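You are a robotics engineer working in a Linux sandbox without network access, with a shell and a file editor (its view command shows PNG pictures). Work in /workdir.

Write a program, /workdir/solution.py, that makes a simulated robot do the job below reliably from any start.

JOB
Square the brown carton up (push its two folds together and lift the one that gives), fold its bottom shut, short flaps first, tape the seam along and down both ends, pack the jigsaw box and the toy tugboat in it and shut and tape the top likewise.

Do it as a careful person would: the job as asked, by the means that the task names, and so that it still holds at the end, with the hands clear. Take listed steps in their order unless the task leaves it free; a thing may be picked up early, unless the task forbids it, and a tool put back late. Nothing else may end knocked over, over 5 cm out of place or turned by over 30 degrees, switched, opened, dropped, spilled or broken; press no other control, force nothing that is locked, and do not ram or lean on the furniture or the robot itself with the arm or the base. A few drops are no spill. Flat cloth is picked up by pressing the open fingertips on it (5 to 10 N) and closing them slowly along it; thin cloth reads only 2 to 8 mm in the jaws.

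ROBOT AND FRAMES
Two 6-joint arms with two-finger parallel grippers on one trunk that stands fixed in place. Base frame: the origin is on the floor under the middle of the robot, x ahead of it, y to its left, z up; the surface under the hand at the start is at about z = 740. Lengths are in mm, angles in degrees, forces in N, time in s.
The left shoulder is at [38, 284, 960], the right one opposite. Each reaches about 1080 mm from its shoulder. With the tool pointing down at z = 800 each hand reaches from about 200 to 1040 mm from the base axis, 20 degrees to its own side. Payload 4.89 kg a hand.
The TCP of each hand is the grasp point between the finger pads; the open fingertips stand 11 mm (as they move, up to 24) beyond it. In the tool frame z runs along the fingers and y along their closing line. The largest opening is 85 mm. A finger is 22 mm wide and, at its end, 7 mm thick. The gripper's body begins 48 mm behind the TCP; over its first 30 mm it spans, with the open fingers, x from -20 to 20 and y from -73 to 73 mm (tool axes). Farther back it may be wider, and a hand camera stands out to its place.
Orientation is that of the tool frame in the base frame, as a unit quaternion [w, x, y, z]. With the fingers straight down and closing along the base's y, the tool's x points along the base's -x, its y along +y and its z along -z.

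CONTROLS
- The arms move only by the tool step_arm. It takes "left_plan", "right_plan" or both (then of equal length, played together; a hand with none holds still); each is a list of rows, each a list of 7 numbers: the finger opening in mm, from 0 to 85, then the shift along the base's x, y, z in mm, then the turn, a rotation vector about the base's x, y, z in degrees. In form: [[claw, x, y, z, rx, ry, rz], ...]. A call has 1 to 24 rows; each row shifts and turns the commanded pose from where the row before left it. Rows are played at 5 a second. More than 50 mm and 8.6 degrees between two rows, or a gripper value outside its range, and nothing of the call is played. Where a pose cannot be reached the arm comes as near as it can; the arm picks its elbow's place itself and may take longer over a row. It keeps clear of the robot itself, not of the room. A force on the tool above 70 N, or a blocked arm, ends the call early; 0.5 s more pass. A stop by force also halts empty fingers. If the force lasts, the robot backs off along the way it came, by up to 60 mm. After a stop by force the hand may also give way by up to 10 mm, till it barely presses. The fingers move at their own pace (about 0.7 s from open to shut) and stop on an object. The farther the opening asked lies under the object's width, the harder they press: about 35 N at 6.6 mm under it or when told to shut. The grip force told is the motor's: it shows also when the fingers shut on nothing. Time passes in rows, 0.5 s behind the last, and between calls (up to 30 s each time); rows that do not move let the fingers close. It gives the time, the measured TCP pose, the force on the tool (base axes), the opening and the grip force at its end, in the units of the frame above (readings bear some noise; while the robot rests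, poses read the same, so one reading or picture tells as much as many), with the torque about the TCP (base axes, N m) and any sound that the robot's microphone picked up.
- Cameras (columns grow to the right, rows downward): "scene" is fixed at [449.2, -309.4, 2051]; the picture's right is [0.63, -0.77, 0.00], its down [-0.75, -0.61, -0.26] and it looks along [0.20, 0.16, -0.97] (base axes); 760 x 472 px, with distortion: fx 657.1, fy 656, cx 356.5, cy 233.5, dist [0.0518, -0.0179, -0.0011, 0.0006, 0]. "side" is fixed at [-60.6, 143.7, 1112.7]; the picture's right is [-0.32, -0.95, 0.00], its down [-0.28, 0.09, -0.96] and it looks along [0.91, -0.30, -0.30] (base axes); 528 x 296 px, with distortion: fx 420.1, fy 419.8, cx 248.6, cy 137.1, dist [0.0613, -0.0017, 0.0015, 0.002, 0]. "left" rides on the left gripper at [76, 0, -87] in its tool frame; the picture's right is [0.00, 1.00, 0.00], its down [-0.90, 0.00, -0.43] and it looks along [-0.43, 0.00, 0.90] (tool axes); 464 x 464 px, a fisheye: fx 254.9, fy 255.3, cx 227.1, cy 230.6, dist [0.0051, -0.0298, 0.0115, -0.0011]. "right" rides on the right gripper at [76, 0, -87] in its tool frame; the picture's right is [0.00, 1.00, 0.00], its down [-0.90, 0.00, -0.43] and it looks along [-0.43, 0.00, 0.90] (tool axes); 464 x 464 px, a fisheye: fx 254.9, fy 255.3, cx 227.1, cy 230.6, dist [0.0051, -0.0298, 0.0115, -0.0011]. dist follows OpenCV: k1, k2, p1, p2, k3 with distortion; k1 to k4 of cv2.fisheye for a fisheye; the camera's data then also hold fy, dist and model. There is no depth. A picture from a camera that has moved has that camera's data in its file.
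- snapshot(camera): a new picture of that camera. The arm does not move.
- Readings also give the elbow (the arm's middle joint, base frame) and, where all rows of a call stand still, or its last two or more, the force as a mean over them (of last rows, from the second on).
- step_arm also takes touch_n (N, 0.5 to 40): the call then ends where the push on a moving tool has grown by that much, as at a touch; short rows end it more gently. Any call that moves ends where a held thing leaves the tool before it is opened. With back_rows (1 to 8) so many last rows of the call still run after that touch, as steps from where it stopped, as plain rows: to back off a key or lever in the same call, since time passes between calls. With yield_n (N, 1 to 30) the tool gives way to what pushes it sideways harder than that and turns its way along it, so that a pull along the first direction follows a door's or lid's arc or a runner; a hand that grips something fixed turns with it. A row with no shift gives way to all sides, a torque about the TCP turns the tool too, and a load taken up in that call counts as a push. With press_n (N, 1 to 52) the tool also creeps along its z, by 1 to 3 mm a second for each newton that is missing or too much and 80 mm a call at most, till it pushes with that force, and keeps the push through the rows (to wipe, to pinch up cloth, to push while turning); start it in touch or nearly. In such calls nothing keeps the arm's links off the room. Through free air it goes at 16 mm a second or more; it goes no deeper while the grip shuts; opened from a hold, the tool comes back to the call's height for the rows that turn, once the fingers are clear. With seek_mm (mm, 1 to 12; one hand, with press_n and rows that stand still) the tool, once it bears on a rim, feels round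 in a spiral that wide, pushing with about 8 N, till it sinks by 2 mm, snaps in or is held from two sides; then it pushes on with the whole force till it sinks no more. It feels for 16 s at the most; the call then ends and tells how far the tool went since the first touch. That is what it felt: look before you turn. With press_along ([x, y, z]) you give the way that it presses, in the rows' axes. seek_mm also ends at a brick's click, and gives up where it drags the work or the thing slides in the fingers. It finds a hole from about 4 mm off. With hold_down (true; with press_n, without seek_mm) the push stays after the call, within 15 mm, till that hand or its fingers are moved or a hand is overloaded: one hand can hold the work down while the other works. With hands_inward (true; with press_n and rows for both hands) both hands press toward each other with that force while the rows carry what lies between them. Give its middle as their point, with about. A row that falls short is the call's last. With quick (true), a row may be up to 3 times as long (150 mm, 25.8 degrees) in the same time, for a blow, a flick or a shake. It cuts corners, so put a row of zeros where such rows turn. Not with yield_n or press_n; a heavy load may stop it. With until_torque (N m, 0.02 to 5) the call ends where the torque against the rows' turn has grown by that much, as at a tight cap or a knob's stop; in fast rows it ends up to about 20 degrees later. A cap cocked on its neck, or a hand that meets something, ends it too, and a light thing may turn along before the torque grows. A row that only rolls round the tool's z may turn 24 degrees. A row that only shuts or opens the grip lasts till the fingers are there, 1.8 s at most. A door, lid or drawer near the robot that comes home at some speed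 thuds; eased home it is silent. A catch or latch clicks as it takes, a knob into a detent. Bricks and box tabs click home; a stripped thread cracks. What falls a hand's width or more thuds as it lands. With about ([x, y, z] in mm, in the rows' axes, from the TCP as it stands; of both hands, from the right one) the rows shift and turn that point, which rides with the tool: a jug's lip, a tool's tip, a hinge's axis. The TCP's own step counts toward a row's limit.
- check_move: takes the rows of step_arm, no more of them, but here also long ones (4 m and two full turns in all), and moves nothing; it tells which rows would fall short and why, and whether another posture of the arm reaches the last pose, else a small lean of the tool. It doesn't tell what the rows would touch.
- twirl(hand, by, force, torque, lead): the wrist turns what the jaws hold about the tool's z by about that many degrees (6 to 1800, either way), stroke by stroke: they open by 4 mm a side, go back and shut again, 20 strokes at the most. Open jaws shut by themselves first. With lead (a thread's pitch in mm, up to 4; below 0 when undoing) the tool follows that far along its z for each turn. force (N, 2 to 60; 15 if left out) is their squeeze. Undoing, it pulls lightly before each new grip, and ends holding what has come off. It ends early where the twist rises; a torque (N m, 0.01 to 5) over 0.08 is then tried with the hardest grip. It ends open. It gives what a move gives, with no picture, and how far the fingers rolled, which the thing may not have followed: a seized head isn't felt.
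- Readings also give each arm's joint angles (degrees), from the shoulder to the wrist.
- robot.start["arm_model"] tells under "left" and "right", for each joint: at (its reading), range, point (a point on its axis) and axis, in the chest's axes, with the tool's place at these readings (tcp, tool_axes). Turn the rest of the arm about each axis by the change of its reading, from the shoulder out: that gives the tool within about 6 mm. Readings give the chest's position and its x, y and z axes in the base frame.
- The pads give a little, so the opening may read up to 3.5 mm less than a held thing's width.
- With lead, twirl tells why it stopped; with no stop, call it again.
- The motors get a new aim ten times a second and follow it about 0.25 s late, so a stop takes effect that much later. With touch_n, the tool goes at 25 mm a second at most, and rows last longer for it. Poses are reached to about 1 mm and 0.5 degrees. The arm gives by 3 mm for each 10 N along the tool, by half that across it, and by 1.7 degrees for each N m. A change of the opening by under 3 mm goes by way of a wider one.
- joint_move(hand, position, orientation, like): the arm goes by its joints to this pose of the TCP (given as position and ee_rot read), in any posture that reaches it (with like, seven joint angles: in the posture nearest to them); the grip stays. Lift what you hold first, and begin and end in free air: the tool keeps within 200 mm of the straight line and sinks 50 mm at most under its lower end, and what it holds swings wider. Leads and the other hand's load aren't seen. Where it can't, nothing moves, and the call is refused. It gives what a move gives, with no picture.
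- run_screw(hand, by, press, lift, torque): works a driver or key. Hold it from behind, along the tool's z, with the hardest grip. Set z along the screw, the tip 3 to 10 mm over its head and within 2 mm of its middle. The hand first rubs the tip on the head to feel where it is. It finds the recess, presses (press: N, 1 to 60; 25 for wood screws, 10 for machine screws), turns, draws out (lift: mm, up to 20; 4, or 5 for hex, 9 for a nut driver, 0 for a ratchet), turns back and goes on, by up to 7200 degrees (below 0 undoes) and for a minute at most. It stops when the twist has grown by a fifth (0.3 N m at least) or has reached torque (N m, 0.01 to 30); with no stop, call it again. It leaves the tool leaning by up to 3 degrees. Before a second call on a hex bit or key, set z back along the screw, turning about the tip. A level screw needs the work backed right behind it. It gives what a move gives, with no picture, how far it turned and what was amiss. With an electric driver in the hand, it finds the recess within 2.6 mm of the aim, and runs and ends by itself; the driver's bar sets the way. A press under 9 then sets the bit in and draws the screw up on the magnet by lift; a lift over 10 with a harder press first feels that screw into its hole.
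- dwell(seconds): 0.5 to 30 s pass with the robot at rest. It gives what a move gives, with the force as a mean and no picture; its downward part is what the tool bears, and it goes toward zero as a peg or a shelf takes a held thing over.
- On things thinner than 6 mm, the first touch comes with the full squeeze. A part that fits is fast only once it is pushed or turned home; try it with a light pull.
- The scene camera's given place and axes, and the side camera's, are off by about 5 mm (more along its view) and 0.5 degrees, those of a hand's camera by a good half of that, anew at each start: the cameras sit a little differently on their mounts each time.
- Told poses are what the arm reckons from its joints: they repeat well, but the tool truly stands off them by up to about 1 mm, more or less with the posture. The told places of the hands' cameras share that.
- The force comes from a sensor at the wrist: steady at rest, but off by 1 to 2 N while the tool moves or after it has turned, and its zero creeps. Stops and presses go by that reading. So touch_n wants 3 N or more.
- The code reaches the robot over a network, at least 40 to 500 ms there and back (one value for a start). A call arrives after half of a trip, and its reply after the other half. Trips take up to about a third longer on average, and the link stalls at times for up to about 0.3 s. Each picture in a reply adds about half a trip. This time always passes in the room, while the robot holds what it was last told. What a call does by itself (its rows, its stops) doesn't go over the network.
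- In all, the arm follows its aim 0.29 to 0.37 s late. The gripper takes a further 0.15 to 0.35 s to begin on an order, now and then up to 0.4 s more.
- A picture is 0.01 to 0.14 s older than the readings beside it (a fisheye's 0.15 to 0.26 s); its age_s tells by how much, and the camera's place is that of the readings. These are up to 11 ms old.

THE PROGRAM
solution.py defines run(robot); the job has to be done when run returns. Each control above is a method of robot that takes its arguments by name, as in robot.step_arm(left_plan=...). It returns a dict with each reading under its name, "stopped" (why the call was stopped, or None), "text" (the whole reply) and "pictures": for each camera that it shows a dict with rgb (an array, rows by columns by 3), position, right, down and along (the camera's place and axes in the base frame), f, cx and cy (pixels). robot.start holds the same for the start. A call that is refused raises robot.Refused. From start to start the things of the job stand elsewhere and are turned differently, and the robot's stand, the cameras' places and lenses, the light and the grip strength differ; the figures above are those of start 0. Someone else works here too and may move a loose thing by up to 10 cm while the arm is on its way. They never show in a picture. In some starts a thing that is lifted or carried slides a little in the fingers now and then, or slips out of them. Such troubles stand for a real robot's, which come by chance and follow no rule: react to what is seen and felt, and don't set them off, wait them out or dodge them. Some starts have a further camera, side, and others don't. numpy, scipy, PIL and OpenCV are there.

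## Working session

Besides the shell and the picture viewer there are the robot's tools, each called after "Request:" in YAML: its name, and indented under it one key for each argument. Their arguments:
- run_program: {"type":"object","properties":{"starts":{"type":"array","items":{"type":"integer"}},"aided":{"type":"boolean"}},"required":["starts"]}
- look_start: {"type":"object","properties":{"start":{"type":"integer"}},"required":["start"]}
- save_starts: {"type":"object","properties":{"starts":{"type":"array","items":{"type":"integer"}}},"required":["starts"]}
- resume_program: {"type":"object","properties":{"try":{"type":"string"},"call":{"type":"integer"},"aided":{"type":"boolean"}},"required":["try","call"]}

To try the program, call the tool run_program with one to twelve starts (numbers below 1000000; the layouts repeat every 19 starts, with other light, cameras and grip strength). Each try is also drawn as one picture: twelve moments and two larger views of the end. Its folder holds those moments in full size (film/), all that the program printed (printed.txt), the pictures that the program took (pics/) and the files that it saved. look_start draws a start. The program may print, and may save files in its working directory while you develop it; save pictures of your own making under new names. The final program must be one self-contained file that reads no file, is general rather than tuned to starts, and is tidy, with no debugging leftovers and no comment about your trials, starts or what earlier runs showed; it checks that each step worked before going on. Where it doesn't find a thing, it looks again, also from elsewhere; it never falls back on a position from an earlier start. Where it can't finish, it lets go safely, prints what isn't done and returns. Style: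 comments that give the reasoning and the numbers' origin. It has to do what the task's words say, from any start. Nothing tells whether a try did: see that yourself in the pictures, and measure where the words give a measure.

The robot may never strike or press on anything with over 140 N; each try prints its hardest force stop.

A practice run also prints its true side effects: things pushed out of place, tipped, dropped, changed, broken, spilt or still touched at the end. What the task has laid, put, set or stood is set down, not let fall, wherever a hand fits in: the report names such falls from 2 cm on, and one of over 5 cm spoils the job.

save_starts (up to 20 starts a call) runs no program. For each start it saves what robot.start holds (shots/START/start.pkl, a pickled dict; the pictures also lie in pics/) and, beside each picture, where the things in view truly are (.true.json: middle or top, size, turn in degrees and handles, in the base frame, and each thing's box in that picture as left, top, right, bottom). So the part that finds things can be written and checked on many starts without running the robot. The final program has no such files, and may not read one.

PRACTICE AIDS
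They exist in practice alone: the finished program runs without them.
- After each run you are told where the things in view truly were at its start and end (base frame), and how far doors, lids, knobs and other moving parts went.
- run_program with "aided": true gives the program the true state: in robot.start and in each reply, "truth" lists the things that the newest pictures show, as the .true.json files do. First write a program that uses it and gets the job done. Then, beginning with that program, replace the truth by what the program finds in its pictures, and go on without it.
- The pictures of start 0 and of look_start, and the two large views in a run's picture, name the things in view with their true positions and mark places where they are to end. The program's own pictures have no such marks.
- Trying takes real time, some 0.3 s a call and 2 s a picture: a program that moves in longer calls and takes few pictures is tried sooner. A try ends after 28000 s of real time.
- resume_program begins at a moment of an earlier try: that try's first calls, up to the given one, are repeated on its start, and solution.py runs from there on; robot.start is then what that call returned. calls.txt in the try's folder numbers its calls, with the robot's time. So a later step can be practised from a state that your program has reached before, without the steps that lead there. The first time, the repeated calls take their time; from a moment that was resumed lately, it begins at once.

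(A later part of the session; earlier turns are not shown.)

```bash
cd /workdir; cat src/p5_job.py | head -520
```

```text
# ---------------------------------------------------------------- the job

TOY_BLOCKS = {'jigsaw box': JIGSAW.parts[0], 'toy tugboat': cuboid(both(54), both(23), (0, 46))}
TOY_LOAD = np.array([(TOY_OFFSET + x, 0, 14, 32) for x in (-42, 0, 42)], float)
SPREAD = range(-36, 1, 6)      # where the long top flaps may rest after they have been bent outward
TRIES = 1
GOOD_MATCH = 0.55       # a true outline scores 0.7 to 1, a chance one under 0.4


class Job:
    def __init__(self, robot):
        self.room = Room()
        self.plan = Planner(self.room)
        self.arms = Arms(robot, self.room)
        self.places, self.shapes = {}, {}
        self.scene_error = np.zeros(3)      # what to add to a place found by the scene camera
        self.spot = self.gun_home = None
        self.measured = set()               # things whose places come from a close look
        self.holding_down = False           # the left hand is keeping the long flaps shut
        self.packed = []

    # ------------------------------------------------------------ finding things

    def note(self, name, place, shape=None):
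        """Remember where a thing is, also as an obstacle."""
        self.places[name], self.shapes[name] = place, shape or self.shapes[name]
        blocks = GUN_BLOCKS if name == 'gun' else [TOY_BLOCKS.get(name, np.vstack(self.shapes[name].parts))]
        self.room.put(name, place, *blocks)

    def free_hands(self):
        return [hand for hand in HANDS if hand not in self.arms.loads and not (hand == 'left' and self.holding_down)]

    def spotted(self, views, shapes, near=None):
        """The best (sighting, shape) of any of the shapes anywhere in the views, or None."""
        found = []
        for shape in shapes:
            seeds = [seed for view in views for seed in patches(view, shape)] + ([near.at()[:2]] if near else [])
            sighting = search(views, shape, seeds, np.arange(0, shape.period, 12), 70 if shape.colour == 'card' else 45)
            if sighting and sighting.match > GOOD_MATCH and sighting.seen > 0.6:
                found.append((sighting, shape))
        return max(found, key=lambda item: item[0].match, default=None)

    def find(self, name, *shapes):
        """Look for a thing with the scene camera; failing that, with the hands' cameras from several places."""
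        shapes = shapes or [self.shapes[name]]
        before = self.places.get(name)
        free = self.free_hands()
        self.arms.park(*free)
        found, shift = self.spotted([self.arms.view('scene')], shapes, before), self.scene_error
        centre = self.places.get('carton', Place(700, -100, -45))
        for u, v in ((0, 0), (330, 50), (-330, 0)) * (found is None):
            target = centre.at(u, v)
            for hand in sorted(free, key=lambda hand: norm(target - arm_base(hand)[1])):
                if found is None and self.look_at(hand, target, 430):
                    found, shift = self.spotted([self.arms.view(hand)], shapes, before), np.zeros(3)
                    self.arms.park(hand)
        if found is None:
            raise Failed(f"can't find the {name}")
        place, shape = found[0].place, found[1]
        usual = before.yaw if before else -45
        self.measured.discard(name)
        self.note(name, Place(place.x + shift[0], place.y + shift[1], usual + wrap(place.yaw - usual, shape.period)), shape)

    def look_at(self, hand, target, distance, rolls=(180, 120, -120, 60, -60, 0)):
        """Put a hand's camera over target; False if the arm can't."""
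        toward = unit((arm_base(hand)[1] - target) * [1, 1, 0])
        options = [looking(target, target + distance * (UP * cosd(slant) + toward * sind(slant)), rot(UP, roll) @ toward)
                   for slant in (15, 30, 45) for roll in rolls]
        other = {OTHER[hand]: self.arms.aims[OTHER[hand]]}
        margin, aim = self.room.best(options, lambda aim: [{hand: aim, **other}], floor=0)
        if aim is not None:
            self.arms.travel({hand: aim})
        return aim is not None

    def check(self, name, hands, shapes=None):
        """Measure a thing anew from where these hands are. False if it isn't near where it was.

        shapes are the ways it may look by now, as its creases spring back.
        """
        views, place = [self.arms.view(hand) for hand in hands], self.places[name]
        shapes = shapes or [self.shapes[name]]

        def best(start):
            return max([(refine(views, shape, start, 10), shape) for shape in shapes], key=lambda item: item[0].match)
        fit, shape = best(place)
        if fit.match < 0.7:
            nearby = search(views, shape, [place.at()[:2]], place.yaw + np.array([-10, 0, 10]), 42)
            fit, shape = max((fit, shape), best(nearby.place), key=lambda item: item[0].match)
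        self.watch_others(name, views)
        if fit.match < GOOD_MATCH or fit.seen < 0.25:
            return False
        # A hand's camera is off by 3 to 5 mm, in another direction from each side. If the thing has
        # stayed put since it was last measured or held, the new look only corrects its place in part.
        if name in self.measured and place.distance(fit.place) < 10 and abs(place.yaw - fit.place.yaw) < 4:
            self.note(name, place.toward(fit.place, np.clip(fit.seen - 0.4, 0.1, 0.5)), shape)
        else:
            self.note(name, fit.place, shape)
            self.measured = self.measured | {name} if fit.seen > 0.55 else self.measured - {name}
        return True

    def watch_others(self, name, views):
        """Follow the small things, should someone have moved them."""
        for other in {'gun', *TOY_GRIPS} & set(self.room.blocks) - {name}:
            shape, place = self.shapes[other], self.places[other]
            for view in views:
                score, seen = contrast([view], shape, place, np.array([place]), (8.0, 12.0))
                if seen[0] > 0.7 and score[0] < 0.3:
                    found = self.spotted([view], [shape], place)
                    if found and 20 < place.distance(found[0].place) < 160:
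                        self.note(other, found[0].place)
                        self.measured.discard(other)
                        break

    def measure(self, name, shapes=None):
        """Take a look at a thing from high over it, where all of its outline shows."""
        self.measured.discard(name)
        for _ in range(2):
            top = np.vstack(self.shapes[name].parts)[:, 2].max()
            target = self.places[name].at(z=TABLE + top * 0.7)
            for hand in sorted(self.free_hands(), key=lambda hand: norm(target - arm_base(hand)[1])):
                self.arms.park(*[other for other in self.free_hands() if other != hand])
                if self.look_at(hand, target, 300) and self.check(name, [hand], shapes) and name in self.measured:
                    return self.places[name]
            self.find(name, *(shapes or ())[::2])
        raise Failed(f"can't get a good look at the {name}")

    def approach(self, name, hover, shapes=None):
        """Take the hands to hover(place) over a thing and measure it from there.

        Someone may have moved it meanwhile, so go on until it lies where the hands expect it.
        """
        for _ in range(4):
            place = self.places[name]
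            goals = hover(place)
            self.arms.travel(goals)
            if not self.check(name, goals, shapes):
                self.find(name, *(shapes or ())[::2])
            elif name not in self.measured and self.free_hands():
                self.measure(name, shapes)
            elif place.distance(self.places[name]) < 30 and abs(place.yaw - self.places[name].yaw) < 8:
                return self.places[name]
        raise Failed(f"can't get a good look at the {name}")

    @staticmethod
    def chosen(choice, what):
        margin, option = choice
        if margin < -4:     # the balls are drawn about this much too big
            raise Failed(f'there is no room to {what}')
        return option

    def survey(self):
        """Take the arms out of the scene camera's way, and find everything."""
        # Until the leaflet has been seen, the hands keep above its height everywhere.
        self.room.put('leaflet', Place(0, 0, 0), cuboid((500, 1500), both(900), (0, 270)))
        self.arms.nudge({hand: UP * max(0, 1070 - self.arms.aims[hand].p[2]) for hand in HANDS})
        self.arms.park(*HANDS)
        view = self.arms.view('scene')
        for name, shape in (('carton', FLAT_CARTON), ('gun', GUN), ('jigsaw box', JIGSAW), ('toy tugboat', TUGBOAT)):
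            found = self.spotted([view], [shape])
            if found:
                self.note(name, found[0].place, shape)
            else:
                self.find(name, shape)
        carton = self.places['carton']
        self.room.edges = table_edges(view, carton.at())
        if not self.room.edges:
            raise Failed("can't make out the table's edge")
        # The leaflet stands square to the table, behind the carton.
        fits = [search([view], LEAFLET, [(carton.at() + 290 * normal)[:2]], [np.degrees(np.arctan2(-normal[0], normal[1]))], 200)
                for normal, _ in self.room.edges]
        leaflet = max(fits, key=lambda fit: fit.match * min(fit.seen, 0.8))
        if leaflet.match < 0.3:
            raise Failed("can't find the leaflet")
        self.room.put('leaflet', leaflet.place, *LEAFLET_BLOCKS, BEHIND_LEAFLET)
        # The flat carton's outline is the same both ways round. Its bottom flaps lie toward the table's front.
        carton = carton._replace(yaw=leaflet.place.yaw + wrap(carton.yaw - leaflet.place.yaw, 180))
        self.note('carton', carton)
        # A close look at the carton tells by how much the scene camera is off (up to 25 mm).
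        shift = self.calibrate_cameras().at() - carton.at()
        if norm(shift) < 30:
            self.scene_error = shift
            self.room.shift(shift, but='carton')
            for name in ('gun', *TOY_GRIPS):
                self.places[name] = Place(*(self.places[name].at() + shift)[:2], self.places[name].yaw)

    def calibrate_cameras(self):
        """Look at the flat carton twice with each hand, rolled opposite ways. Returns its place."""
        for _ in range(3):
            views = {}
            for hand in HANDS:
                self.arms.park(OTHER[hand])
                views[hand] = [self.arms.view(hand) for rolls in ((90, 120, 60), (-90, -120, -60))
                               if self.look_at(hand, self.places['carton'].at(), 270, rolls)]
            every = views['left'] + views['right']
            start = search(every, FLAT_CARTON, [self.places['carton'].at()[:2]], [self.places['carton'].yaw], 28)
            place, errors = calibrate(views, FLAT_CARTON, start.place)
            # All views agree afterwards, unless the carton was moved between them.
            if len(every) > 2 and all(judge([view], FLAT_CARTON, place).match > 0.7 for view in every):
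                self.arms.camera_errors = errors
                self.note('carton', place)
                self.measured.add('carton')
                return place
            self.find('carton')
        raise Failed("the hands' cameras don't agree on the carton's place")

    # ------------------------------------------------------------ squaring the carton and standing it up

    def slide_carton(self):
        """Slide the flat carton, under two fingertips, to where both hands can get at its folds."""
        def sliding(carton, goal, hand, u, lean, roll):
            def aim(place):
                point = place.at(u, 0, TABLE + 10)
                return {hand: touching(point, leaning(heading(place.yaw + roll), lean), 85, 1)}
            return [aim(carton.toward(goal, k)) for k in np.linspace(0, 1, 5)]

        def choose(carton):
            def free(place):
                ring = place.points(cuboid(np.linspace(-186, 186, 9), np.linspace(-HALF_TUBE, HALF_TUBE, 7), (5,)))
                return min(self.room.gap(ring, ignore=('carton',)) - 8, self.room.inside(ring) + 60)
            moves = sorted(product(range(-200, 201, 20), range(-100, 101, 20), (0, -10, 10, -20, 20)),
                           key=lambda m: np.hypot(m[0], m[1]) + 3 * abs(m[2]))
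            for wanted in (20, 5):
                for move in moves:
                    goal = carton.moved(*move)
                    if (min(free(goal), free(carton.moved(*(np.array(move) / 2)))) > 0
                            and self.plan.squaring(goal.moved(-75)) > wanted):
                        ways = list(product(('right', 'left'), (0, -50, 50), (0, 20, 35), (180, 135, -135, 90, -90)))
                        margin, way = self.room.best(ways, lambda way: sliding(carton, goal, *way), floor=5)
                        if way:
                            return goal, way
            raise Failed("there is no place where both hands reach the carton's folds")

        goal, way = choose(self.places['carton'])
        hand = way[0]
        self.arms.park(OTHER[hand])
        carton = self.approach('carton', lambda place: shifted(sliding(place, goal, *way)[0], UP * 150))
        steps = sliding(carton, goal, *way)
        self.arms.move(shifted(steps[0], UP * 15))
        if not self.arms.move(shifted(steps[0], UP * -12), touch=4, stride=4):
            raise Failed("didn't feel the carton under the fingers")
        press = UP * (self.arms.aims[hand].p[2] - steps[0][hand].p[2] - 4)     # about 10 N more
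        self.arms.move(*[shifted(step, press) for step in steps], stride=12)
        self.arms.nudge({hand: UP * 150}, settle=1)
        self.note('carton', goal)
        if not self.check('carton', [hand]):
            self.find('carton')

    def square(self):
        """Push the two folds together, lift the left one, and bend the creases past square."""
        arms = self.arms
        for _ in range(3):
            if self.plan.squaring(self.places['carton'].moved(-75)) < 0:
                self.slide_carton()
        # The front wall's middle is 75 mm left of the flat carton's.
        front = self.approach('carton', lambda place: beside_folds(place.moved(-75), 14, HOVER)).moved(-75)
        target = self.plan_standing(front)
        low = beside_folds(front, 14, 0)
        arms.move(shifted(low, UP * 12), stride=30, touch=None)
        # The folds are only 7 mm thick, so each hand finds the table by touch.
        rise = {}
        for hand in HANDS:
            if not arms.nudge({hand: UP * -24}, touch=4, stride=3):
                raise Failed("didn't feel the table beside the carton")
            aim = arms.aims[hand]
            rise[hand] = UP * ((aim.p + aim.R @ [FINGER_HALF_WIDTH, 0, tip_reach(SQUEEZE_GAP)])[2] - TABLE)
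        if max(abs(z[2]) for z in rise.values()) > 5:
            raise Failed('a hand came down on something beside the carton')

        def pressing(place, opening, tilt, force=None):
            return {hand: aim.plus(rise[hand]) for hand, aim in on_folds(place, opening, tilt, force).items()}

        def tips():
            poses = {hand: arms.pose(hand) for hand in HANDS}
            return {hand: aim.p + aim.R @ [-FINGER_HALF_WIDTH, 0, tip_reach(SQUEEZE_GAP)] for hand, aim in poses.items()}

        right = pressing(front, 2, 2, 0)['right'].plus(UP * -1)
        arms.move({'right': right.plus(front.u * 12)})
        if not arms.move({'right': right.plus(front.u * -40)}, touch=5, stride=4):
            raise Failed("the carton isn't between the hands")
        met = tips()
        if abs((met['right'] - met['left']) @ front.u - fold_span(0)) > 12:
            raise Failed("the hands haven't met the carton's folds")
        front = front.moved(((met['left'] + met['right']) / 2 - front.at(75)) @ front.u)
        arms.move(pressing(front, 2, 2), stride=4)
        # The right wall stays on the table until the left fold has given, then the carton rolls onto one edge.
        arms.move(*[pressing(front, a, 2) for a in (4, 6, 9, 12, 15)], stride=5)
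        arms.move(*[pressing(front, a, np.interp(a, (15, 50), (2, level_tilt(50)))) for a in range(20, 51, 5)], stride=8)
        arms.move(*[pressing(front, a, level_tilt(a)) for a in (60, 70, 80, 90, 100, 110, 116)], stride=12)
        # Held like this it is carried, over the toys, to where it can be stood up.
        carried = [shifted(pressing(front.toward(target, k), 116, level_tilt(116)), UP * 50) for k in np.linspace(0, 1, 7)]
        arms.move(*carried, pressing(target, 116, level_tilt(116)), stride=25)
        arms.move(pressing(target, OVERBEND, level_tilt(OVERBEND)), stride=8)
        arms.wait(12)
        arms.move(*[{hand: aim.plus(rise[hand]) for hand, aim in step.items()} for step in landing(target)], stride=12)
        leaving = leaving_folds(target)
        arms.move(*leaving[:-1], stride=12)
        arms.move(leaving[-1])
        self.note('carton', target.moved(SHORT_HINGES / 2 * cosd(LANDED)), lying_tube(LANDED))
        self.measured.discard('carton')

    def work_spots(self):
        spots = self.plan.work_spots(self.places['carton'])
        if not spots:
            raise Failed('there is no room on the table to work on the carton')
        return spots

    def plan_standing(self, front):
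        """Choose where the carton is to stand, and return where it has to lie before that."""
        best = (0, None, None)
        for margin, spot in self.work_spots()[:4]:
            landing_margin, target = self.plan.landing_for(front, spot)
            if min(margin, landing_margin) > best[0]:
                best = (min(margin, landing_margin), spot, target)
            if best[0] >= min(15, margin):
                break
        if best[1] is None:
            raise Failed('there is no room on the table to lay the opened carton down')
        self.spot = best[1]
        return best[2]

    def stand_up(self):
        """Tip the lying carton onto its top flaps."""
        tubes = [lying_tube(opening) for opening in range(58, 95, 4)]
        clamp = self.chosen(self.plan.standing(self.measure('carton', tubes)), 'stand the carton up')
        bottom_up, lying, _, _ = tipping_heights(clamp)
        self.tip(clamp, lying, bottom_up, standing_box(BOTTOM_UP, 0, 0), tubes)

    def set_straight(self):
        """Carry the standing carton to the work spot by its short flaps, and leave it square.

        The short flaps have little play between the long walls: they jam if these are 4 degrees askew.
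        """
        arms = self.arms
        skewed = {opening: standing_box(BOTTOM_UP, 0, 0, opening) for opening in np.arange(78, 99, 1.5)}
        for _ in range(4):
            box = self.measure('carton', list(skewed.values()))
            opening = next(angle for angle, shape in skewed.items() if shape is self.shapes['carton'])
            if self.plan.spot_margin(self.spot, -5) < 3:
                self.spot = self.work_spots()[0][1]
            if abs(opening - 90) <= 3 and box.distance(self.spot) < 12 and abs(box.yaw - self.spot.yaw) < 4:
                return
            way = self.chosen(self.plan.carrying(box, self.spot), 'carry the carton')
            box = self.approach('carton', lambda box: backed(pinching(box, opening, *way, 70), 90))
            grip = pinching(box, opening, *way, 50)
            arms.move(backed(grip, 55))
            if arms.move(grip, stride=8, touch=5):
                raise Failed('a finger came down on a flap')
            arms.set_gap(0, *HANDS)
            self.expect_gap(BOARD, 2.2, 'the bottom flaps', *HANDS)
            arms.loads = {hand: NO_LOAD for hand in HANDS}
            # The creases lag behind the hands, so these go a little past square.
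            bent = 90 + (90 - opening) / 4
            arms.move(*[shifted(pinching(box.toward(self.spot, k), bent, *way, 0), UP * 65) for k in np.linspace(0, 1, 7)], stride=20)
            self.expect_gap(BOARD, 2.2, 'the bottom flaps', *HANDS)
            self.set_down(shifted(pinching(self.spot, bent, *way, 0), UP * 9), 18, 'carton')
            arms.set_gap(40, *HANDS)
            arms.move(backed({hand: arms.aims[hand] for hand in HANDS}, 70))
            self.note('carton', self.spot, skewed[90])
        raise Failed("the carton doesn't stay square")

    def expect_gap(self, width, tolerance, what, *hands):
        for hand in hands:
            if abs(self.arms.pose(hand).gap - width) > tolerance:
                raise Slipped(f"the {hand} hand isn't holding {what}")

    def set_down(self, above, depth, name):
        """Lower what the hands hold from the step above, by depth at most, until it rests."""
        self.arms.move(above, stride=20)
        if not self.arms.move(shifted(above, UP * -depth), stride=3, touch=3):
            raise Failed(f"didn't feel the {name} touch down")
        for hand in above:
            self.arms.loads.pop(hand, None)

    # ------------------------------------------------------------ folding

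    def reach_flaps(self, hinge, long, short_angle):
        """Hover beside a pair of flaps; returns the carton's place and the way to fold them."""
        def fold(box):
            return self.chosen(self.plan.flaps(box, hinge, long), 'fold the flaps')

        shapes = [standing_box(hinge, angle, short_angle) for angle in ((0,) if hinge == BOTTOM_UP else SPREAD)]
        box = self.approach('carton', lambda box: backed(outside_flaps(box, hinge, fold(box)), 65), shapes)
        return box, fold(box)

    def fold_short_flaps(self, hinge, again=False):
        """Push the short flaps far down into the carton and hold them there, so that they stay level."""
        box, way = self.reach_flaps(hinge, False, 85 if again else 0)
        arc = [on_flaps(box, hinge, way, angle) for angle in np.linspace(0, OVERFOLD, 12)]
        self.arms.move(shifted(arc[4], UP * 70) if again else outside_flaps(box, hinge, way), stride=25)
        if self.arms.move(*arc[4 * again:], stride=12, touch=32):
            raise Failed("the short flaps don't go down")
        self.arms.wait(28)
        self.arms.move(*arc[:4:-1], shifted(arc[5], UP * 100), stride=25)
        self.note('carton', box, standing_box(hinge, 0 if hinge == BOTTOM_UP else -18, 90))

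    def fold_long_flaps(self, hinge):
        for _ in range(3):
            box, way = self.reach_flaps(hinge, True, 90)
            outside = outside_flaps(box, hinge, way)
            arc = [on_flaps(box, hinge, way, angle) for angle in (-12, 0, 15, 30, 45, 60, 75, 86)]
            self.arms.move(outside, stride=25)
            if not self.arms.move(*arc, stride=12, touch=20):
                break
            # They have jammed on the edge of a short flap that has risen again.
            self.arms.move(outside, backed(outside, 65), stride=20)
            self.fold_short_flaps(hinge, again=True)
        else:
            raise Failed('the long flaps jam on the short ones')
        self.arms.move(shifted(on_flaps(box, hinge, way, 90), UP * -4), stride=4)
        self.arms.wait(20)
        self.arms.move(*arc[:3:-1], backed(arc[4], 50), stride=20)
        self.note('carton', box, standing_box(hinge, 50, 90))

    # ------------------------------------------------------------ taping

    def take_gun(self):
        arms = self.arms
        gun = self.approach('gun', lambda place: {'right': on_gun(place).opened(85).back(90).plus(UP * 40)})
        self.gun_home = self.gun_home or gun
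        grip = on_gun(gun)
        arms.move({'right': grip.back(55)})
        if arms.move({'right': grip}, stride=8, touch=5):
            raise Failed('a finger ran into the tape gun')
        arms.set_gap(0, 'right')
        self.expect_gap(22, 3.5, "the gun's handle", 'right')
        arms.loads['right'] = GUN_LOAD
        self.room.remove('gun')
        arms.nudge({'right': UP * 90}, stride=20)

    def put_gun_back(self):
        arms, grip = self.arms, on_gun(self.gun_home).opened(0)
        arms.travel({'right': grip.plus(UP * 90)})
        self.set_down({'right': grip.plus(UP * 12)}, 22, 'tape gun')
        self.note('gun', self.gun_home)
        arms.set_gap(GUN_GRIP.gap, 'right')
        arms.move({'right': arms.aims['right'].back(70)}, {'right': arms.aims['right'].back(90).plus(UP * 40)})

    def hold_down(self, aim, force):
        """Press the left hand down with this force on the shut flaps, where aim has it just touching."""
        arms = self.arms
        zero = arms.tare()['left']
        arms.move({'left': aim.plus(UP * 12)}, stride=15)
        depth = force * 0.5     # arm and fingers together give by 0.5 to 0.6 mm for each newton
        for _ in range(3):
            arms.move({'left': aim.plus(UP * -depth)}, stride=5, settle=2)
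            missing = force - (arms.force('left') - zero)[2]
            if abs(missing) < 0.2 * force:
                break
            depth += np.clip(missing * 0.55, -6, 6)
        self.holding_down = True
        if abs(missing) > 0.5 * force or abs(depth - 0.57 * force) > 8:
            raise Failed("the flaps don't lie flat under the hand")

    def tape(self, hinge):
        """Hold the long flaps shut with the left hand and draw the gun along the seam with the right."""
        arms = self.arms
        arms.park('right')
        box = self.approach('carton', lambda box: {'left': across_seam(box, hinge).plus(UP * HOVER)},
                            [standing_box(hinge, long, 90) for long in range(25, 76, 10)])
        swing = self.chosen(self.plan.taping(box, hinge), 'tape the seam')
        self.hold_down(across_seam(box, hinge), 23)
        self.note('carton', box, standing_box(hinge))
        self.take_gun()
        arms.travel({'right': rolling(box, hinge, END + 18, 35, 8)})
        arms.move({'right': rolling(box, hinge, END + 18, -TAIL, 5)}, stride=25)
        roller = Roller(arms, box, hinge)
        roller.up_far_end()
        roller.along_top(HAND_OVER)
        # The tape holds the flaps shut now, so the left hand can get out of the gun's way.
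        side = beside_seam(box, hinge, swing)
        lifted = across_seam(box, hinge).plus(UP * 25)
        arms.move({'left': lifted}, stride=10)
        arms.move({'left': lifted.plus(box.v * 130)})
        arms.travel({'left': side.plus(UP * 30)}, ignore=('carton',), settle=0)
        self.hold_down(side, 14)
        roller.along_top(-LONG_FLAP_HALF)
        roller.down_near_end()
        arms.move({'right': rolling(box, hinge, -END - 45, 40, 30), 'left': side.plus(UP * 60)}, stride=25)
        self.holding_down = False
        self.put_gun_back()

    # ------------------------------------------------------------ turning over

    def turn_over(self):
        """Tip the carton twice by a quarter turn, clamped between the hands' fingertips."""
        box = self.places['carton']
        clamp = self.chosen(self.plan.turning_over(box), 'turn the carton over')
        start, side, end, _ = tipping_heights(clamp)
        axis = np.array([0, 1.0, 0]) if clamp.long else np.array([1.0, 0, 0])
        turn = rot(axis * clamp.left_side, clamp.last - clamp.first)
        self.tip(clamp, start, side, Shape([part @ turn.T + UP * (side - TABLE) for part in panels(90, (90, 90))], 'card', 360))
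        self.tip(clamp, side, end, standing_box(UPRIGHT, 0, 0))
        self.measure('carton')

    def tip(self, clamp, start, end, shape, before=None):
        arms, high = self.arms, tipping_heights(clamp)[3]
        box = self.approach('carton', lambda box: clamping(box, box.at(z=start + 130), clamp, clamp.first, 35), before)

        def held(z, pitch, extra):
            return clamping(box, box.at(z=z), clamp, pitch, extra)

        arms.move(held(start, clamp.first, 35), stride=30)
        arms.move(held(start, clamp.first, 9), stride=12)
        zero, extra = arms.tare(), -10 * GIVE
        across = unit(arms.aims['left'].p - arms.aims['right'].p)
        for _ in range(3):
            arms.move(held(start, clamp.first, extra), stride=3, settle=2)
            force = (arms.force('left') - zero['left'] - arms.force('right') + zero['right']) @ across / 2
            if 8 < force < 15:
                break
            extra -= np.clip((11 - force) * GIVE, -3, 3)
        else:
            raise Failed("the carton isn't between the hands")
        arms.move(held(high, clamp.first, extra), stride=15)
        arms.move(*[held(high, pitch, extra) for pitch in np.linspace(clamp.first, clamp.last, 16)[1:]])
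        self.set_down(held(end + 9, clamp.last, extra), 18, 'carton')
        arms.move(held(end + 2, clamp.last, 8), stride=5)
        arms.move(held(end + 2, clamp.last, 35), held(end + 150, clamp.last, 45))
```

```bash
cd /workdir; sed -n 520,700p src/p5_job.py
```

```text
        arms.move(held(end + 2, clamp.last, 35), held(end + 150, clamp.last, 45))
        self.note('carton', box, shape)

    # ------------------------------------------------------------ packing

    def spread_flaps(self):
        """Bend the long top flaps outward: upright, they leave no room for a hand with its camera."""
        def inside(box):
            way = self.chosen(self.plan.flaps(box, UPRIGHT, True), 'spread the flaps')
            upright = on_flaps(box, UPRIGHT, way, 0, outward=True)
            return way, {hand: aim.plus(unit((box.at() - aim.p) * [1, 1, 0]) * 26) for hand, aim in upright.items()}

        box = self.approach('carton', lambda box: shifted(inside(box)[1], UP * 110))
        way, start = inside(box)
        self.arms.move(shifted(start, UP * 45))
        if self.arms.move(start, stride=12, touch=8):
            raise Failed('a finger came down on a flap')
        arc = [on_flaps(box, UPRIGHT, way, angle, outward=True) for angle in (-10, -25, -40, -55, -68, -78)]
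        self.arms.move(*arc, stride=10)
        self.arms.move(*arc[-2::-1], start, shifted(start, UP * 70), stride=20)
        self.note('carton', box, standing_box(UPRIGHT, -20, 0))

    def pack(self, name):
        arms, width = self.arms, TOY_GRIPS[name][2]

        def reaching(place, hand, flip):
            grip = on_toy(name, place, flip).opened(width + 26)
            return [{hand: grip.plus(UP * HOVER)}, {hand: grip}]

        def lowering(box, hand, flip):
            inside = in_box(name, box, flip)
            return [{hand: inside.plus(UP * 205)}, {hand: inside}]

        hand, flip = self.chosen(self.room.best(product(HANDS, (1, -1)), lambda way: reaching(self.places[name], *way),
                                                ignore=(name,)), f'pick up the {name}')
        arms.park(OTHER[hand])
        place = self.approach(name, lambda place: reaching(place, hand, flip)[0])
        grip = reaching(place, hand, flip)[1]
        arms.move(shifted(grip, UP * 40))
        if arms.move(grip, stride=8, touch=4):
            raise Failed(f'a finger came down on the {name}')
        arms.set_gap(0, hand)
        self.expect_gap(width - 1, 4, f'the {name}', hand)
        arms.loads[hand] = TOY_LOAD
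        self.room.remove(name)
        arms.nudge({hand: UP * 70}, stride=25)
        flip = self.chosen(self.room.best((1, -1), lambda flip: lowering(self.places['carton'], hand, flip)), f'pack the {name}')
        box = self.approach('carton', lambda box: lowering(box, hand, flip)[0],
                            [standing_box(UPRIGHT, long, 0) for long in SPREAD])
        over, inside = lowering(box, hand, flip)
        self.expect_gap(width - 1, 4, f'the {name}', hand)
        arms.move(over)
        if arms.move(shifted(inside, UP * 14), stride=10, touch=7):
            raise Failed(f"the {name} doesn't go into the carton")
        self.set_down(shifted(inside, UP * 14), 28, name)
        arms.set_gap(width + 12, hand)
        arms.move({hand: over[hand].opened(width + 12)}, stride=25, settle=1)
        self.packed.append(name)
        arms.view(hand)

    # ------------------------------------------------------------ the whole

    def let_go(self):
        """After a failure: put down whatever is held, and take the hands up and away."""
        arms = self.arms
        self.holding_down = False
        arms.move(backed({hand: arms.pose(hand)._replace(gap=arms.aims[hand].gap) for hand in self.free_hands()}, 50), stride=15)
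        arms.park(*self.free_hands())

    def work(self):
        steps = self.steps()
        for done, (name, step) in enumerate(steps):
            for attempt in range(TRIES):
                try:
                    step()
                    break
                except Failed as failure:
                    print(f'Trouble while trying to {name}: {failure}.')
                    if TRIES > 1:
                        self.let_go()
            else:
                print('Not done: ' + '; '.join(name for name, _ in steps[done:]) + '.')
                return
        print('The carton is packed and taped.')

    def steps(self):
        return [('find the things', self.survey),
                ('square the carton up', self.square),
                ('stand it bottom up', self.stand_up),
                ('set it straight', self.set_straight),
                ('fold the short bottom flaps', lambda: self.fold_short_flaps(BOTTOM_UP)),
                ('fold the long bottom flaps', lambda: self.fold_long_flaps(BOTTOM_UP)),
                ('tape the bottom', lambda: self.tape(BOTTOM_UP)),
                ('turn the carton over', self.turn_over),
                ('spread its top flaps', self.spread_flaps),
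                ('pack the jigsaw box', lambda: self.pack('jigsaw box')),
                ('pack the toy tugboat', lambda: self.pack('toy tugboat')),
                ('fold the short top flaps', lambda: self.fold_short_flaps(UPRIGHT)),
                ('fold the long top flaps', lambda: self.fold_long_flaps(UPRIGHT)),
                ('tape the top', lambda: self.tape(UPRIGHT)),
                ('take the hands away', lambda: self.arms.park(*HANDS))]


class Roller:
    """One pass of the gun's roller: up the far end, along the seam, down the near end.

    Tape sticks where the roller presses with 3 N or more, and parts when the roller goes more than
    30 mm without pressing. Over 9 N sideways twists the gun in the fingers. The roller's true place
    is known only to a few mm, so each surface is found by feel and the force is trimmed on the way.
    """
    WALL_FORCE, TOP_FORCE = 5.5, 7.5
    GIVE_ALONG, GIVE_ACROSS = 0.6, 1.9      # mm for each newton, along and across the gun

    def __init__(self, arms, box, hinge):
        self.arms, self.box, self.hinge = arms, box, hinge
        self.zero = arms.tare()['right']
        self.error = np.zeros(2)    # along the seam and upward: where the surfaces are felt to be
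        self.u = END

    def give(self, push, pitch):
        """How far the roller is pushed away by a force (along the seam, upward)."""
        along = np.array([sind(pitch), -cosd(pitch)])
        return self.GIVE_ACROSS * push + (self.GIVE_ALONG - self.GIVE_ACROSS) * along * (along @ push)

    def go(self, *stops, stride=5.0):
        """Each stop is (u, height, pitch, force on the roller along the seam, the same upward)."""
        steps = []
        for u, height, pitch, *push in stops:
            u, height = np.array([u, height]) + self.error - self.give(np.array(push, float), pitch)
            steps.append({'right': rolling(self.box, self.hinge, u, height, pitch)})
        self.arms.move(*steps, stride=stride, settle=2)
        felt = self.arms.force('right') - self.zero
        return np.array([felt @ self.box.u, felt[2]])

    def press(self, *stops, tries=2, stride=5.0):
        """Go through the stops, then trim until the last one's force is met. False if it isn't."""
        pitch, push = stops[-1][2], np.array(stops[-1][3:], float)
        normal = unit(push)
        for _ in range(tries):
            missing = norm(push) - self.go(*stops, stride=stride) @ normal
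            self.error -= normal * np.clip(missing * (self.give(normal, pitch) @ normal), -5, 5) * (abs(missing) > 0.7)
            if abs(missing) < 1.6:
                return True
            stops = stops[-1:]
        return False

    def up_far_end(self):
        wall, top = self.WALL_FORCE, self.TOP_FORCE
        if not self.press((END, -TAIL, 5, wall / 2, 0), tries=5, stride=3):
            raise Failed("the roller doesn't meet the carton's end")
        self.press((END, -TAIL, 5, wall, 0))
        self.press((END, -20, 7, wall, 0))
        # The long flaps' ends make a small step: take it lightly, with the gun trailing.
        self.go((END, -4, 10, wall, 0), (END - 2, 4, 14, 3.5, 1.5), (END - 7, 11, 21, 1.5, 1),
                (HALF_LONG, ROLLER_RADIUS + 2, 28, 0, 0), (102, ROLLER_RADIUS + 2, 30, 0, 0), stride=3)
        self.u = 102
        if not self.press((self.u, ROLLER_RADIUS, 30, 0, top), tries=5, stride=2):
            raise Failed("the roller doesn't meet the flaps")

    def along_top(self, end):
        for self.u in np.linspace(self.u, end, int((self.u - end) / 45) + 2)[1:]:
            if not self.press((self.u, ROLLER_RADIUS, 30 if self.u > -90 else 35, 0, self.TOP_FORCE), tries=4):
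                raise Failed('the roller has lost the seam')

    def down_near_end(self):
        wall = self.WALL_FORCE
        self.go((-HALF_LONG - 2, 9, 38, 0, 4), (-END + 5, 4, 42, -1.2, 1.6), (-END, -3, 45, -1, 0), stride=3)
        if not self.press((-END, -8, 45, -wall, 0), tries=4, stride=3):
            raise Failed("the roller doesn't meet the carton's near end")
        self.press((-END, -28, 48, -wall, 0))
        self.press((-END, -TAIL - 3, 48, -wall, 0))
        # Drawn away from the wall, the tape parts at the blade.
        self.go((-END - 2, -TAIL - 3, 48, 0, 0), (-END - 45, -TAIL - 3, 41, 0, 0))


def run(robot):
    Job(robot).work()
```

```bash
cd /workdir; cat src/p3_poses.py
```

```text
# ---------------------------------------------------------------- the hands' poses for each step
# A step is {hand: Aim}. These functions only describe poses, so that the planner can test the very
# poses that are run later.

GIVE = 0.35         # mm by which a fingertip yields sideways for each newton
SQUEEZE_GAP = 60    # two fingertips this far apart keep a fold or a wall from turning
FOLD_GAP = 25
# Heights of the long flaps' hinges: the carton stands first on its open top flaps, then on its bottom.
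BOTTOM_UP, UPRIGHT = TABLE + 187, TABLE + 113
HOVER = 120.0               # from this high over its work a hand's camera sees all of it


def leaning(out, lean):
    """Fingers down, with the back of the hand and its camera leaning toward out."""
    return frame(-UP * cosd(lean) - out * sind(lean), out)


def touching(point, R, gap, edge=-1):
    """The pose that puts an edge of the fingertips (-1: the one away from the camera) at point."""
    return Aim(point - R @ [edge * FINGER_HALF_WIDTH, 0, tip_reach(gap)], R, gap)


def mirrored(left_side, make):
    """Both hands doing the same from opposite sides, so that the light carton isn't pushed away."""
    return {'left': make(left_side), 'right': make(-left_side)}


def shifted(step, shift):
    return {hand: aim.plus(shift) for hand, aim in step.items()}


# Squaring. Seen from its open end the carton is a four-bar loop: front is the place of its front
# wall, opening the angle between that wall and the left one, tilt the right wall's slope.

def fold_span(opening):
    return np.sqrt(LONG_HINGES ** 2 + SHORT_HINGES ** 2 + 2 * LONG_HINGES * SHORT_HINGES * cosd(opening))


def level_tilt(opening):
    """The tilt that keeps the two folds about level, with the carton on one edge like a diamond."""
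    level = np.degrees(np.arctan2(LONG_HINGES * sind(opening), SHORT_HINGES + LONG_HINGES * cosd(opening)))
    return level - max(0, opening - 90) / 5


def on_folds(front, opening, tilt, force=None, leans=(9, 18)):
    """Fingertips against the two folds, pressing with force.

    By default that is what the creases need to give (0.65 N m), but 36 N at most while they lie in line.
    """
    if force is None:
        lever = LONG_HINGES * SHORT_HINGES * sind(opening) / fold_span(opening) - BOARD
        force = min(36, 650 / max(lever, 1))
    hinge, u = front.at(LONG_HINGES / 2, 0, TABLE + BOARD), front.u
    left = hinge + LONG_HINGES * (sind(opening - tilt) * UP - cosd(opening - tilt) * u)
    right = hinge + SHORT_HINGES * (sind(tilt) * UP + cosd(tilt) * u)
    press = unit(right - left) * force * GIVE
    # The more leaning right hand is also pushed up by the load, by a quarter as much.
    return {'left': touching(left + press, leaning(-u, leans[0]), SQUEEZE_GAP),
            'right': touching(right - press - UP * force * GIVE / 4, leaning(u, leans[1]), SQUEEZE_GAP)}


def beside_folds(front, away, height):
    flat = on_folds(front, 2, 0, 0, (9, 12))
    return {'left': flat['left'].plus(UP * (height - 8) - front.u * away),
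            'right': flat['right'].plus(UP * height + front.u * away)}


OVERBEND = 126      # the creases spring back by 60 degrees, less when held; they stop dead at 135
LANDED = 80         # about where they come to rest after that


def landing(front):
    """From the diamond, roll the carton onto its front wall while the creases still push back."""
    steps = [on_folds(front, a, level_tilt(a), 2) for a in (114, 104)]
    return steps + [on_folds(front, a, tilt, 2, (lean, 18))
                    for a, tilt, lean in ((97, 66, 11), (93, 72, 13), (89, 78, 15), (85, 84, 17))]


def leaving_folds(front):
    """The right hand follows its fold while the creases relax, then both go up and out."""
    left = landing(front)[-1]['left']
    right = [on_folds(front, a, a, 0)['right'].plus(front.u * (85 - a) * 0.7) for a in (76, 64)]
    return [{'right': right[0]}, {'right': right[1]},
            {'left': left.plus(UP * 5 - front.u * 15), 'right': right[1].plus(front.u * 10)},
            {'left': left.plus(UP * 190 - front.u * 30), 'right': right[1].plus(UP * 60 + front.u * 10)}]


def front_of(middle, opening):
    """The place of the front wall, from that of the lying carton's middle."""
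    return middle.moved(-SHORT_HINGES / 2 * cosd(opening))


def pinching(box, opening, pitch, camera_side, gap):
    """Both hands 22 mm deep on the upright short flaps of the carton that stands bottom up."""
    wall = heading(box.yaw + opening)
    R = frame(-UP * cosd(pitch) - wall * sind(pitch), wall * camera_side)
    return mirrored(-box.u, lambda out: Aim(box.at(z=BOTTOM_UP + FLAP - 22) + out * LONG_HINGES / 2
                                            + cross(wall, UP) * (out @ box.u) * BOARD / 2, R, gap))


# A crease springs back by 60 to 70 degrees, less when it has been held. The short flaps have to stay
# down within a few degrees of level, or the long ones jam on their edges.
OVERFOLD = 154
Fold = namedtuple('Fold', 'long left_side sway')


def on_flaps(box, hinge, fold, angle, outward=False):
    """Fingertips on two opposite flaps, where these stand at angle (0 is upright, 90 shut).

    The hands lean apart so as not to meet; sway leans both toward the robot, for more reach. The
    fingertips stroke down the flaps as they go, which holds the light carton down on the table.
    """
    axis, half, lean = (box.v, HALF_WIDE, 25) if fold.long else (box.u, HALF_LONG, 8)
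    middle = box.at(z=hinge if fold.long else hinge - SHORT_HINGE_DROP)
    radius = np.interp(abs(angle), (0, 60, 100, 150), (62, 43, 43, 43) if fold.long else (64, 46, 46, 54))

    def make(out):
        R = leaning(out, lean - fold.sway if out[0] > 0 else lean + fold.sway / 4)
        face = (cosd(angle) * out + sind(angle) * UP) * (-1 if outward else 1)
        point = middle + out * half + radius * (cosd(angle) * UP - sind(angle) * out)
        # The edge that touches the flap is to be equally high on both hands, however they lean.
        point += UP * R[2, 0] * FINGER_HALF_WIDTH * max(cosd(angle), 0) * (-1 if outward else 1)
        return touching(point + face * (BOARD / 2 + FINGER_HALF_WIDTH * abs(face @ R[:, 0])), R, FOLD_GAP, 0)
    return mirrored(fold.left_side * axis, make)


def outside_flaps(box, hinge, fold):
    """Where folding begins: the long top flaps have been spread for packing, the others are upright."""
    return on_flaps(box, hinge, fold, -44 if fold.long and hinge == UPRIGHT else -18)


def backed(step, mm):
    return {hand: aim.back(mm) for hand, aim in step.items()}


def across_seam(box, hinge):
    """The open left hand with a fingertip on each long flap, near the end where the tape finishes."""
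    return touching(box.at(-85, 0, hinge + 2), leaning(-box.u, 20), 85, 1)


def beside_seam(box, hinge, swing):
    """The left hand on the flap that the gun has taped down already, out of the gun's way."""
    return touching(box.at(40, 58, hinge + 2), leaning(heading(box.yaw + 90 + swing), 30), FOLD_GAP, 1)


# The gun is held by its handle, just behind the roll, with the hand leaning 45 degrees toward the
# handle's end: that reaches farthest, and the hand's camera sees the roller.
GUN_GRIP = Aim(np.array([-50.0, -17.0, 2.0]), frame(np.array([1.0, 0, -1]), np.array([1.0, 0, 0])), 55)
GUN_BALLS = np.array([(*GUN_HUB, 58), (100, -35, 0, 26), (*GUN_ROLLER, 16), (-100, -17, 0, 18), (-138, -17, 0, 18)])
GUN_LOAD = np.column_stack([(GUN_BALLS[:, :3] - GUN_GRIP.p) @ GUN_GRIP.R, GUN_BALLS[:, 3]])
ROLLER_RADIUS = 12.0


def on_gun(gun):
    return Aim(gun.points(GUN_GRIP.p + UP * GUN_MIDDLE), rot(UP, gun.yaw) @ GUN_GRIP.R, GUN_GRIP.gap)


def gun_axes(box, pitch):
    """The gun's axes when it is drawn along -u, its handle leaning that way by pitch."""
    nose = box.u * sind(pitch) - UP * cosd(pitch)
    return np.array([nose, cross(-box.v, nose), -box.v]).T


def holding_gun(box, roller, pitch):
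    axes = gun_axes(box, pitch)
    return Aim(roller + axes @ (GUN_GRIP.p - GUN_ROLLER), axes @ GUN_GRIP.R, 0)


def rolling(box, hinge, u, height, pitch):
    """The roller's middle at u along the seam and at height over the shut flaps."""
    return holding_gun(box, box.at(u, 0, hinge + 2 + height), pitch)


END = HALF_LONG + BOARD / 2 + ROLLER_RADIUS     # u of the roller's middle on an end wall
TAIL = 50.0                                     # how far down each end the tape goes
HAND_OVER = 60.0                                # u of the roller when the left hand changes place

Clamp = namedtuple('Clamp', 'long left_side first last')


def clamping(box, middle, clamp, pitch, extra):
    """Fingertips on two opposite walls, extra mm off them, pitched about the line between them."""
    axis, half = (box.v, HALF_WIDE) if clamp.long else (box.u, HALF_LONG)
    axis = axis * clamp.left_side
    down = rot(axis, pitch) @ -UP
    # Leaning out by 32 degrees keeps the hands' bodies off the walls and the flaps.
    return mirrored(axis, lambda out: touching(middle + out * (half + BOARD / 2 + extra),
                                               frame(down * cosd(32) - out * sind(32), out), SQUEEZE_GAP))


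def tipping_heights(clamp):
    """Height of the walls' middle bottom up, on its side and upright, and while it turns."""
    side = HALF_LONG if clamp.long else HALF_WIDE
    return (TABLE + HALF_TUBE, TABLE + side + BOARD / 2, TABLE + HALF_WALL + 1,
            TABLE + np.hypot(side, HALF_TUBE) + 14)


TOY_GRIPS = {'jigsaw box': (JIGSAW, 39.0, 55.0), 'toy tugboat': (TUGBOAT, 35.0, 43.0)}   # TCP height, width
# The toys lie across the carton, side by side. The hand spans 150 mm from its back to its camera,
# as much as the carton is wide; held this far off their middle, it is centred when they are.
TOY_OFFSET, BOX_FLOOR = 17.0, 8.0
# Their u in the carton leaves room for a finger between them, and for the short flaps to swing past.
TOY_PLACES = {'jigsaw box': 24.0, 'toy tugboat': -46.0}


def on_toy(name, place, flip, tilt=0.0):
    _, height, _ = TOY_GRIPS[name]
    along = place.u * flip
    R = rot(cross(UP, along), tilt) @ frame(-UP, along)
    return Aim(place.at(z=TABLE + height) - along * TOY_OFFSET, R, 85)


def in_box(name, box, flip):
    return on_toy(name, box.moved(TOY_PLACES[name], 0, 90), flip).plus(UP * BOX_FLOOR).opened(0)


def looking(target, eye, roll):
    """The pose that has the hand's camera at eye, looking at target, its picture's top toward roll.

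    The camera is tipped 25.5 degrees toward the fingers, which fill the picture's bottom third, so
    the target is put 12 degrees above the middle.
    """
    sight = frame(target - eye, roll)
    R = rot(sight[:, 1], 25.5 - 12) @ sight
    return Aim(eye - R @ HAND_CAMERA, R, 85)


# ---------------------------------------------------------------- choosing where and how to work

class Planner:
    """Picks, for each step, the way of doing it that leaves the arms most room."""

    def __init__(self, room):
        self.room = room

    def squaring(self, front):
        steps = [beside_folds(front, 14, HOVER), beside_folds(front, 14, 0)]
        return self.room.margin(steps + [on_folds(front, a, level_tilt(a)) for a in (15, 70, OVERBEND)])

    def flaps(self, box, hinge, long, **kw):
        def steps(fold):
            outside = outside_flaps(box, hinge, fold)
            return [backed(outside, 65), outside] + [on_flaps(box, hinge, fold, a) for a in ((90,) if long else (90, OVERFOLD))]
        sways = (0, 12) if long else (0, 12, 22)
        return self.room.best([Fold(long, side, sway) for sway in sways for side in (1, -1)], steps, **kw)

    def taping(self, box, hinge, **kw):
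        def steps(swing):
            first, second = across_seam(box, hinge), beside_seam(box, hinge, swing)
            return [{'right': rolling(box, hinge, END + 18, -TAIL, 5)},
                    {'left': first, 'right': rolling(box, hinge, END + 18, 30, 8)},
                    {'right': rolling(box, hinge, HAND_OVER, ROLLER_RADIUS, 30)},
                    {'left': first.plus(UP * 25)}, {'left': second.plus(UP * 30)}, {'left': second},
                    {'right': rolling(box, hinge, -END, 0, 42)},
                    {'right': rolling(box, hinge, -END, -TAIL, 48)}]
        return self.room.best((0, 30, 55), steps, loads={'right': GUN_LOAD}, **kw)

    def tipping(self, box, clamps, stages, **kw):
        """The clamp to tip the carton with; stages are indices into its tipping_heights."""
        def steps(clamp):
            heights = tipping_heights(clamp)
            poses = [(heights[3], 0, 0)]
            for first, last in zip(stages, stages[1:]):
                poses += [(heights[last] + 150, clamp.last, 45), (heights[last], clamp.last, 35),
                          (heights[first] + 130, clamp.first, 35), (heights[first], clamp.first, 35)]
            return [clamping(box, box.at(z=z), clamp, pitch, extra) for z, pitch, extra in poses]
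        return self.room.best(clamps, steps, **kw)

    def standing(self, middle, **kw):
        """From lying to bottom up: the bottom flaps point along -v."""
        return self.tipping(middle, [Clamp(False, -1, -pitch, 90 - pitch) for pitch in (45, 57, 68, 33)], (1, 0), **kw)

    def turning_over(self, box, **kw):
        pitches = ((-45, 45), (45, -45), (-60, 30), (60, -30), (-72, 18), (72, -18))
        clamps = [Clamp(long, side, *pitch) for pitch in pitches for long in (True, False) for side in (1, -1)]
        return self.tipping(box, clamps, (0, 1, 2), **kw)

    def carrying(self, box, spot, **kw):
        def steps(way):
            first, last = pinching(box, 90, *way, 50), pinching(spot, 90, *way, 50)
            return [backed(first, 90), first, shifted(first, UP * 65), shifted(last, UP * 65), last]
        return self.room.best(product((0, -15, 15, -30, 30), (1, -1)), steps, **kw)

    def footing(self, place, half_u, half_v):
        """How far a footprint is from other things, and the part that takes load from the table's edges."""
        grid = np.array(list(product(np.linspace(-1, 1, 7), repeat=2)))
        ring = place.points(np.column_stack([grid * [half_u, half_v], np.full(len(grid), 15)]))
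        return min(self.room.gap(ring, ignore=('carton',)) - 10,
                   self.room.inside(place.at() + 0.82 * (ring - place.at())))

    def spot_margin(self, box, floor):
        """The least room over all the work on a carton that stands at box."""
        tests = (lambda **kw: self.taping(box, UPRIGHT, ignore=('carton', *TOY_GRIPS), **kw),
                 lambda **kw: self.taping(box, BOTTOM_UP, **kw),
                 lambda **kw: self.flaps(box, BOTTOM_UP, False, **kw),
                 lambda **kw: self.flaps(box, BOTTOM_UP, True, **kw),
                 lambda **kw: self.flaps(box, UPRIGHT, True, **kw),
                 lambda **kw: self.turning_over(box, **kw))
        least = self.footing(box, HALF_LONG + 2, HALF_WIDE + 2)
        for test in tests:
            if least <= floor:
                break
            least = min(least, test(enough=min(least, 30), floor=floor)[0])
        return least

    def work_spots(self, around):
        """Places for the standing carton, roomiest first.

        The seam has to point roughly at the robot: the gun is drawn toward it, from nearly the right
        arm's full reach to where the elbow is folded.
        """
        spots = []
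        for x, y, yaw in product(range(600, 790, 20), range(-210, 211, 35), range(-40, 21, 10)):
            box = Place(x, around.y + y, yaw)
            floor = max([0] + [margin - 12 for margin, _ in spots])
            margin = self.spot_margin(box, floor)
            if margin > floor:
                spots.append((min(margin, 30), box))
        return sorted(spots, key=lambda spot: (-round(spot[0] / 4), spot[1].distance(around)))

    def landing_for(self, front, spot):
        """(margin, place of the front wall) to lay the opened carton down, on its way to spot."""
        top = (0, None)
        shifts = sorted(product(range(-200, 201, 40), repeat=2), key=lambda d: np.hypot(*d))
        for (dx, dy), yaw in product(shifts, (-62, -75, -90)):
            place = Place(front.x + dx, front.y + dy, yaw)
            middle = place.moved(SHORT_HINGES / 2 * cosd(LANDED))
            margin = self.footing(middle, HALF_LONG + 20, HALF_TUBE)
            if margin > top[0]:
                diamond = on_folds(place, OVERBEND, level_tilt(OVERBEND))
                halfway = on_folds(front.toward(place, 0.5), OVERBEND, level_tilt(OVERBEND))
                steps = [shifted(halfway, UP * 50), shifted(diamond, UP * 50), landing(place)[-1], leaving_folds(place)[-1]]
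                margin = min(margin, self.room.margin(steps, floor=top[0]))
            if margin > top[0]:
                margin = min(margin, self.standing(middle, floor=top[0])[0])
            if margin > top[0]:
                margin = min(margin, self.carrying(middle, spot, floor=top[0])[0])
            if margin > top[0]:
                top = (margin, place)
            if top[0] >= 22:
                break
        return top
```

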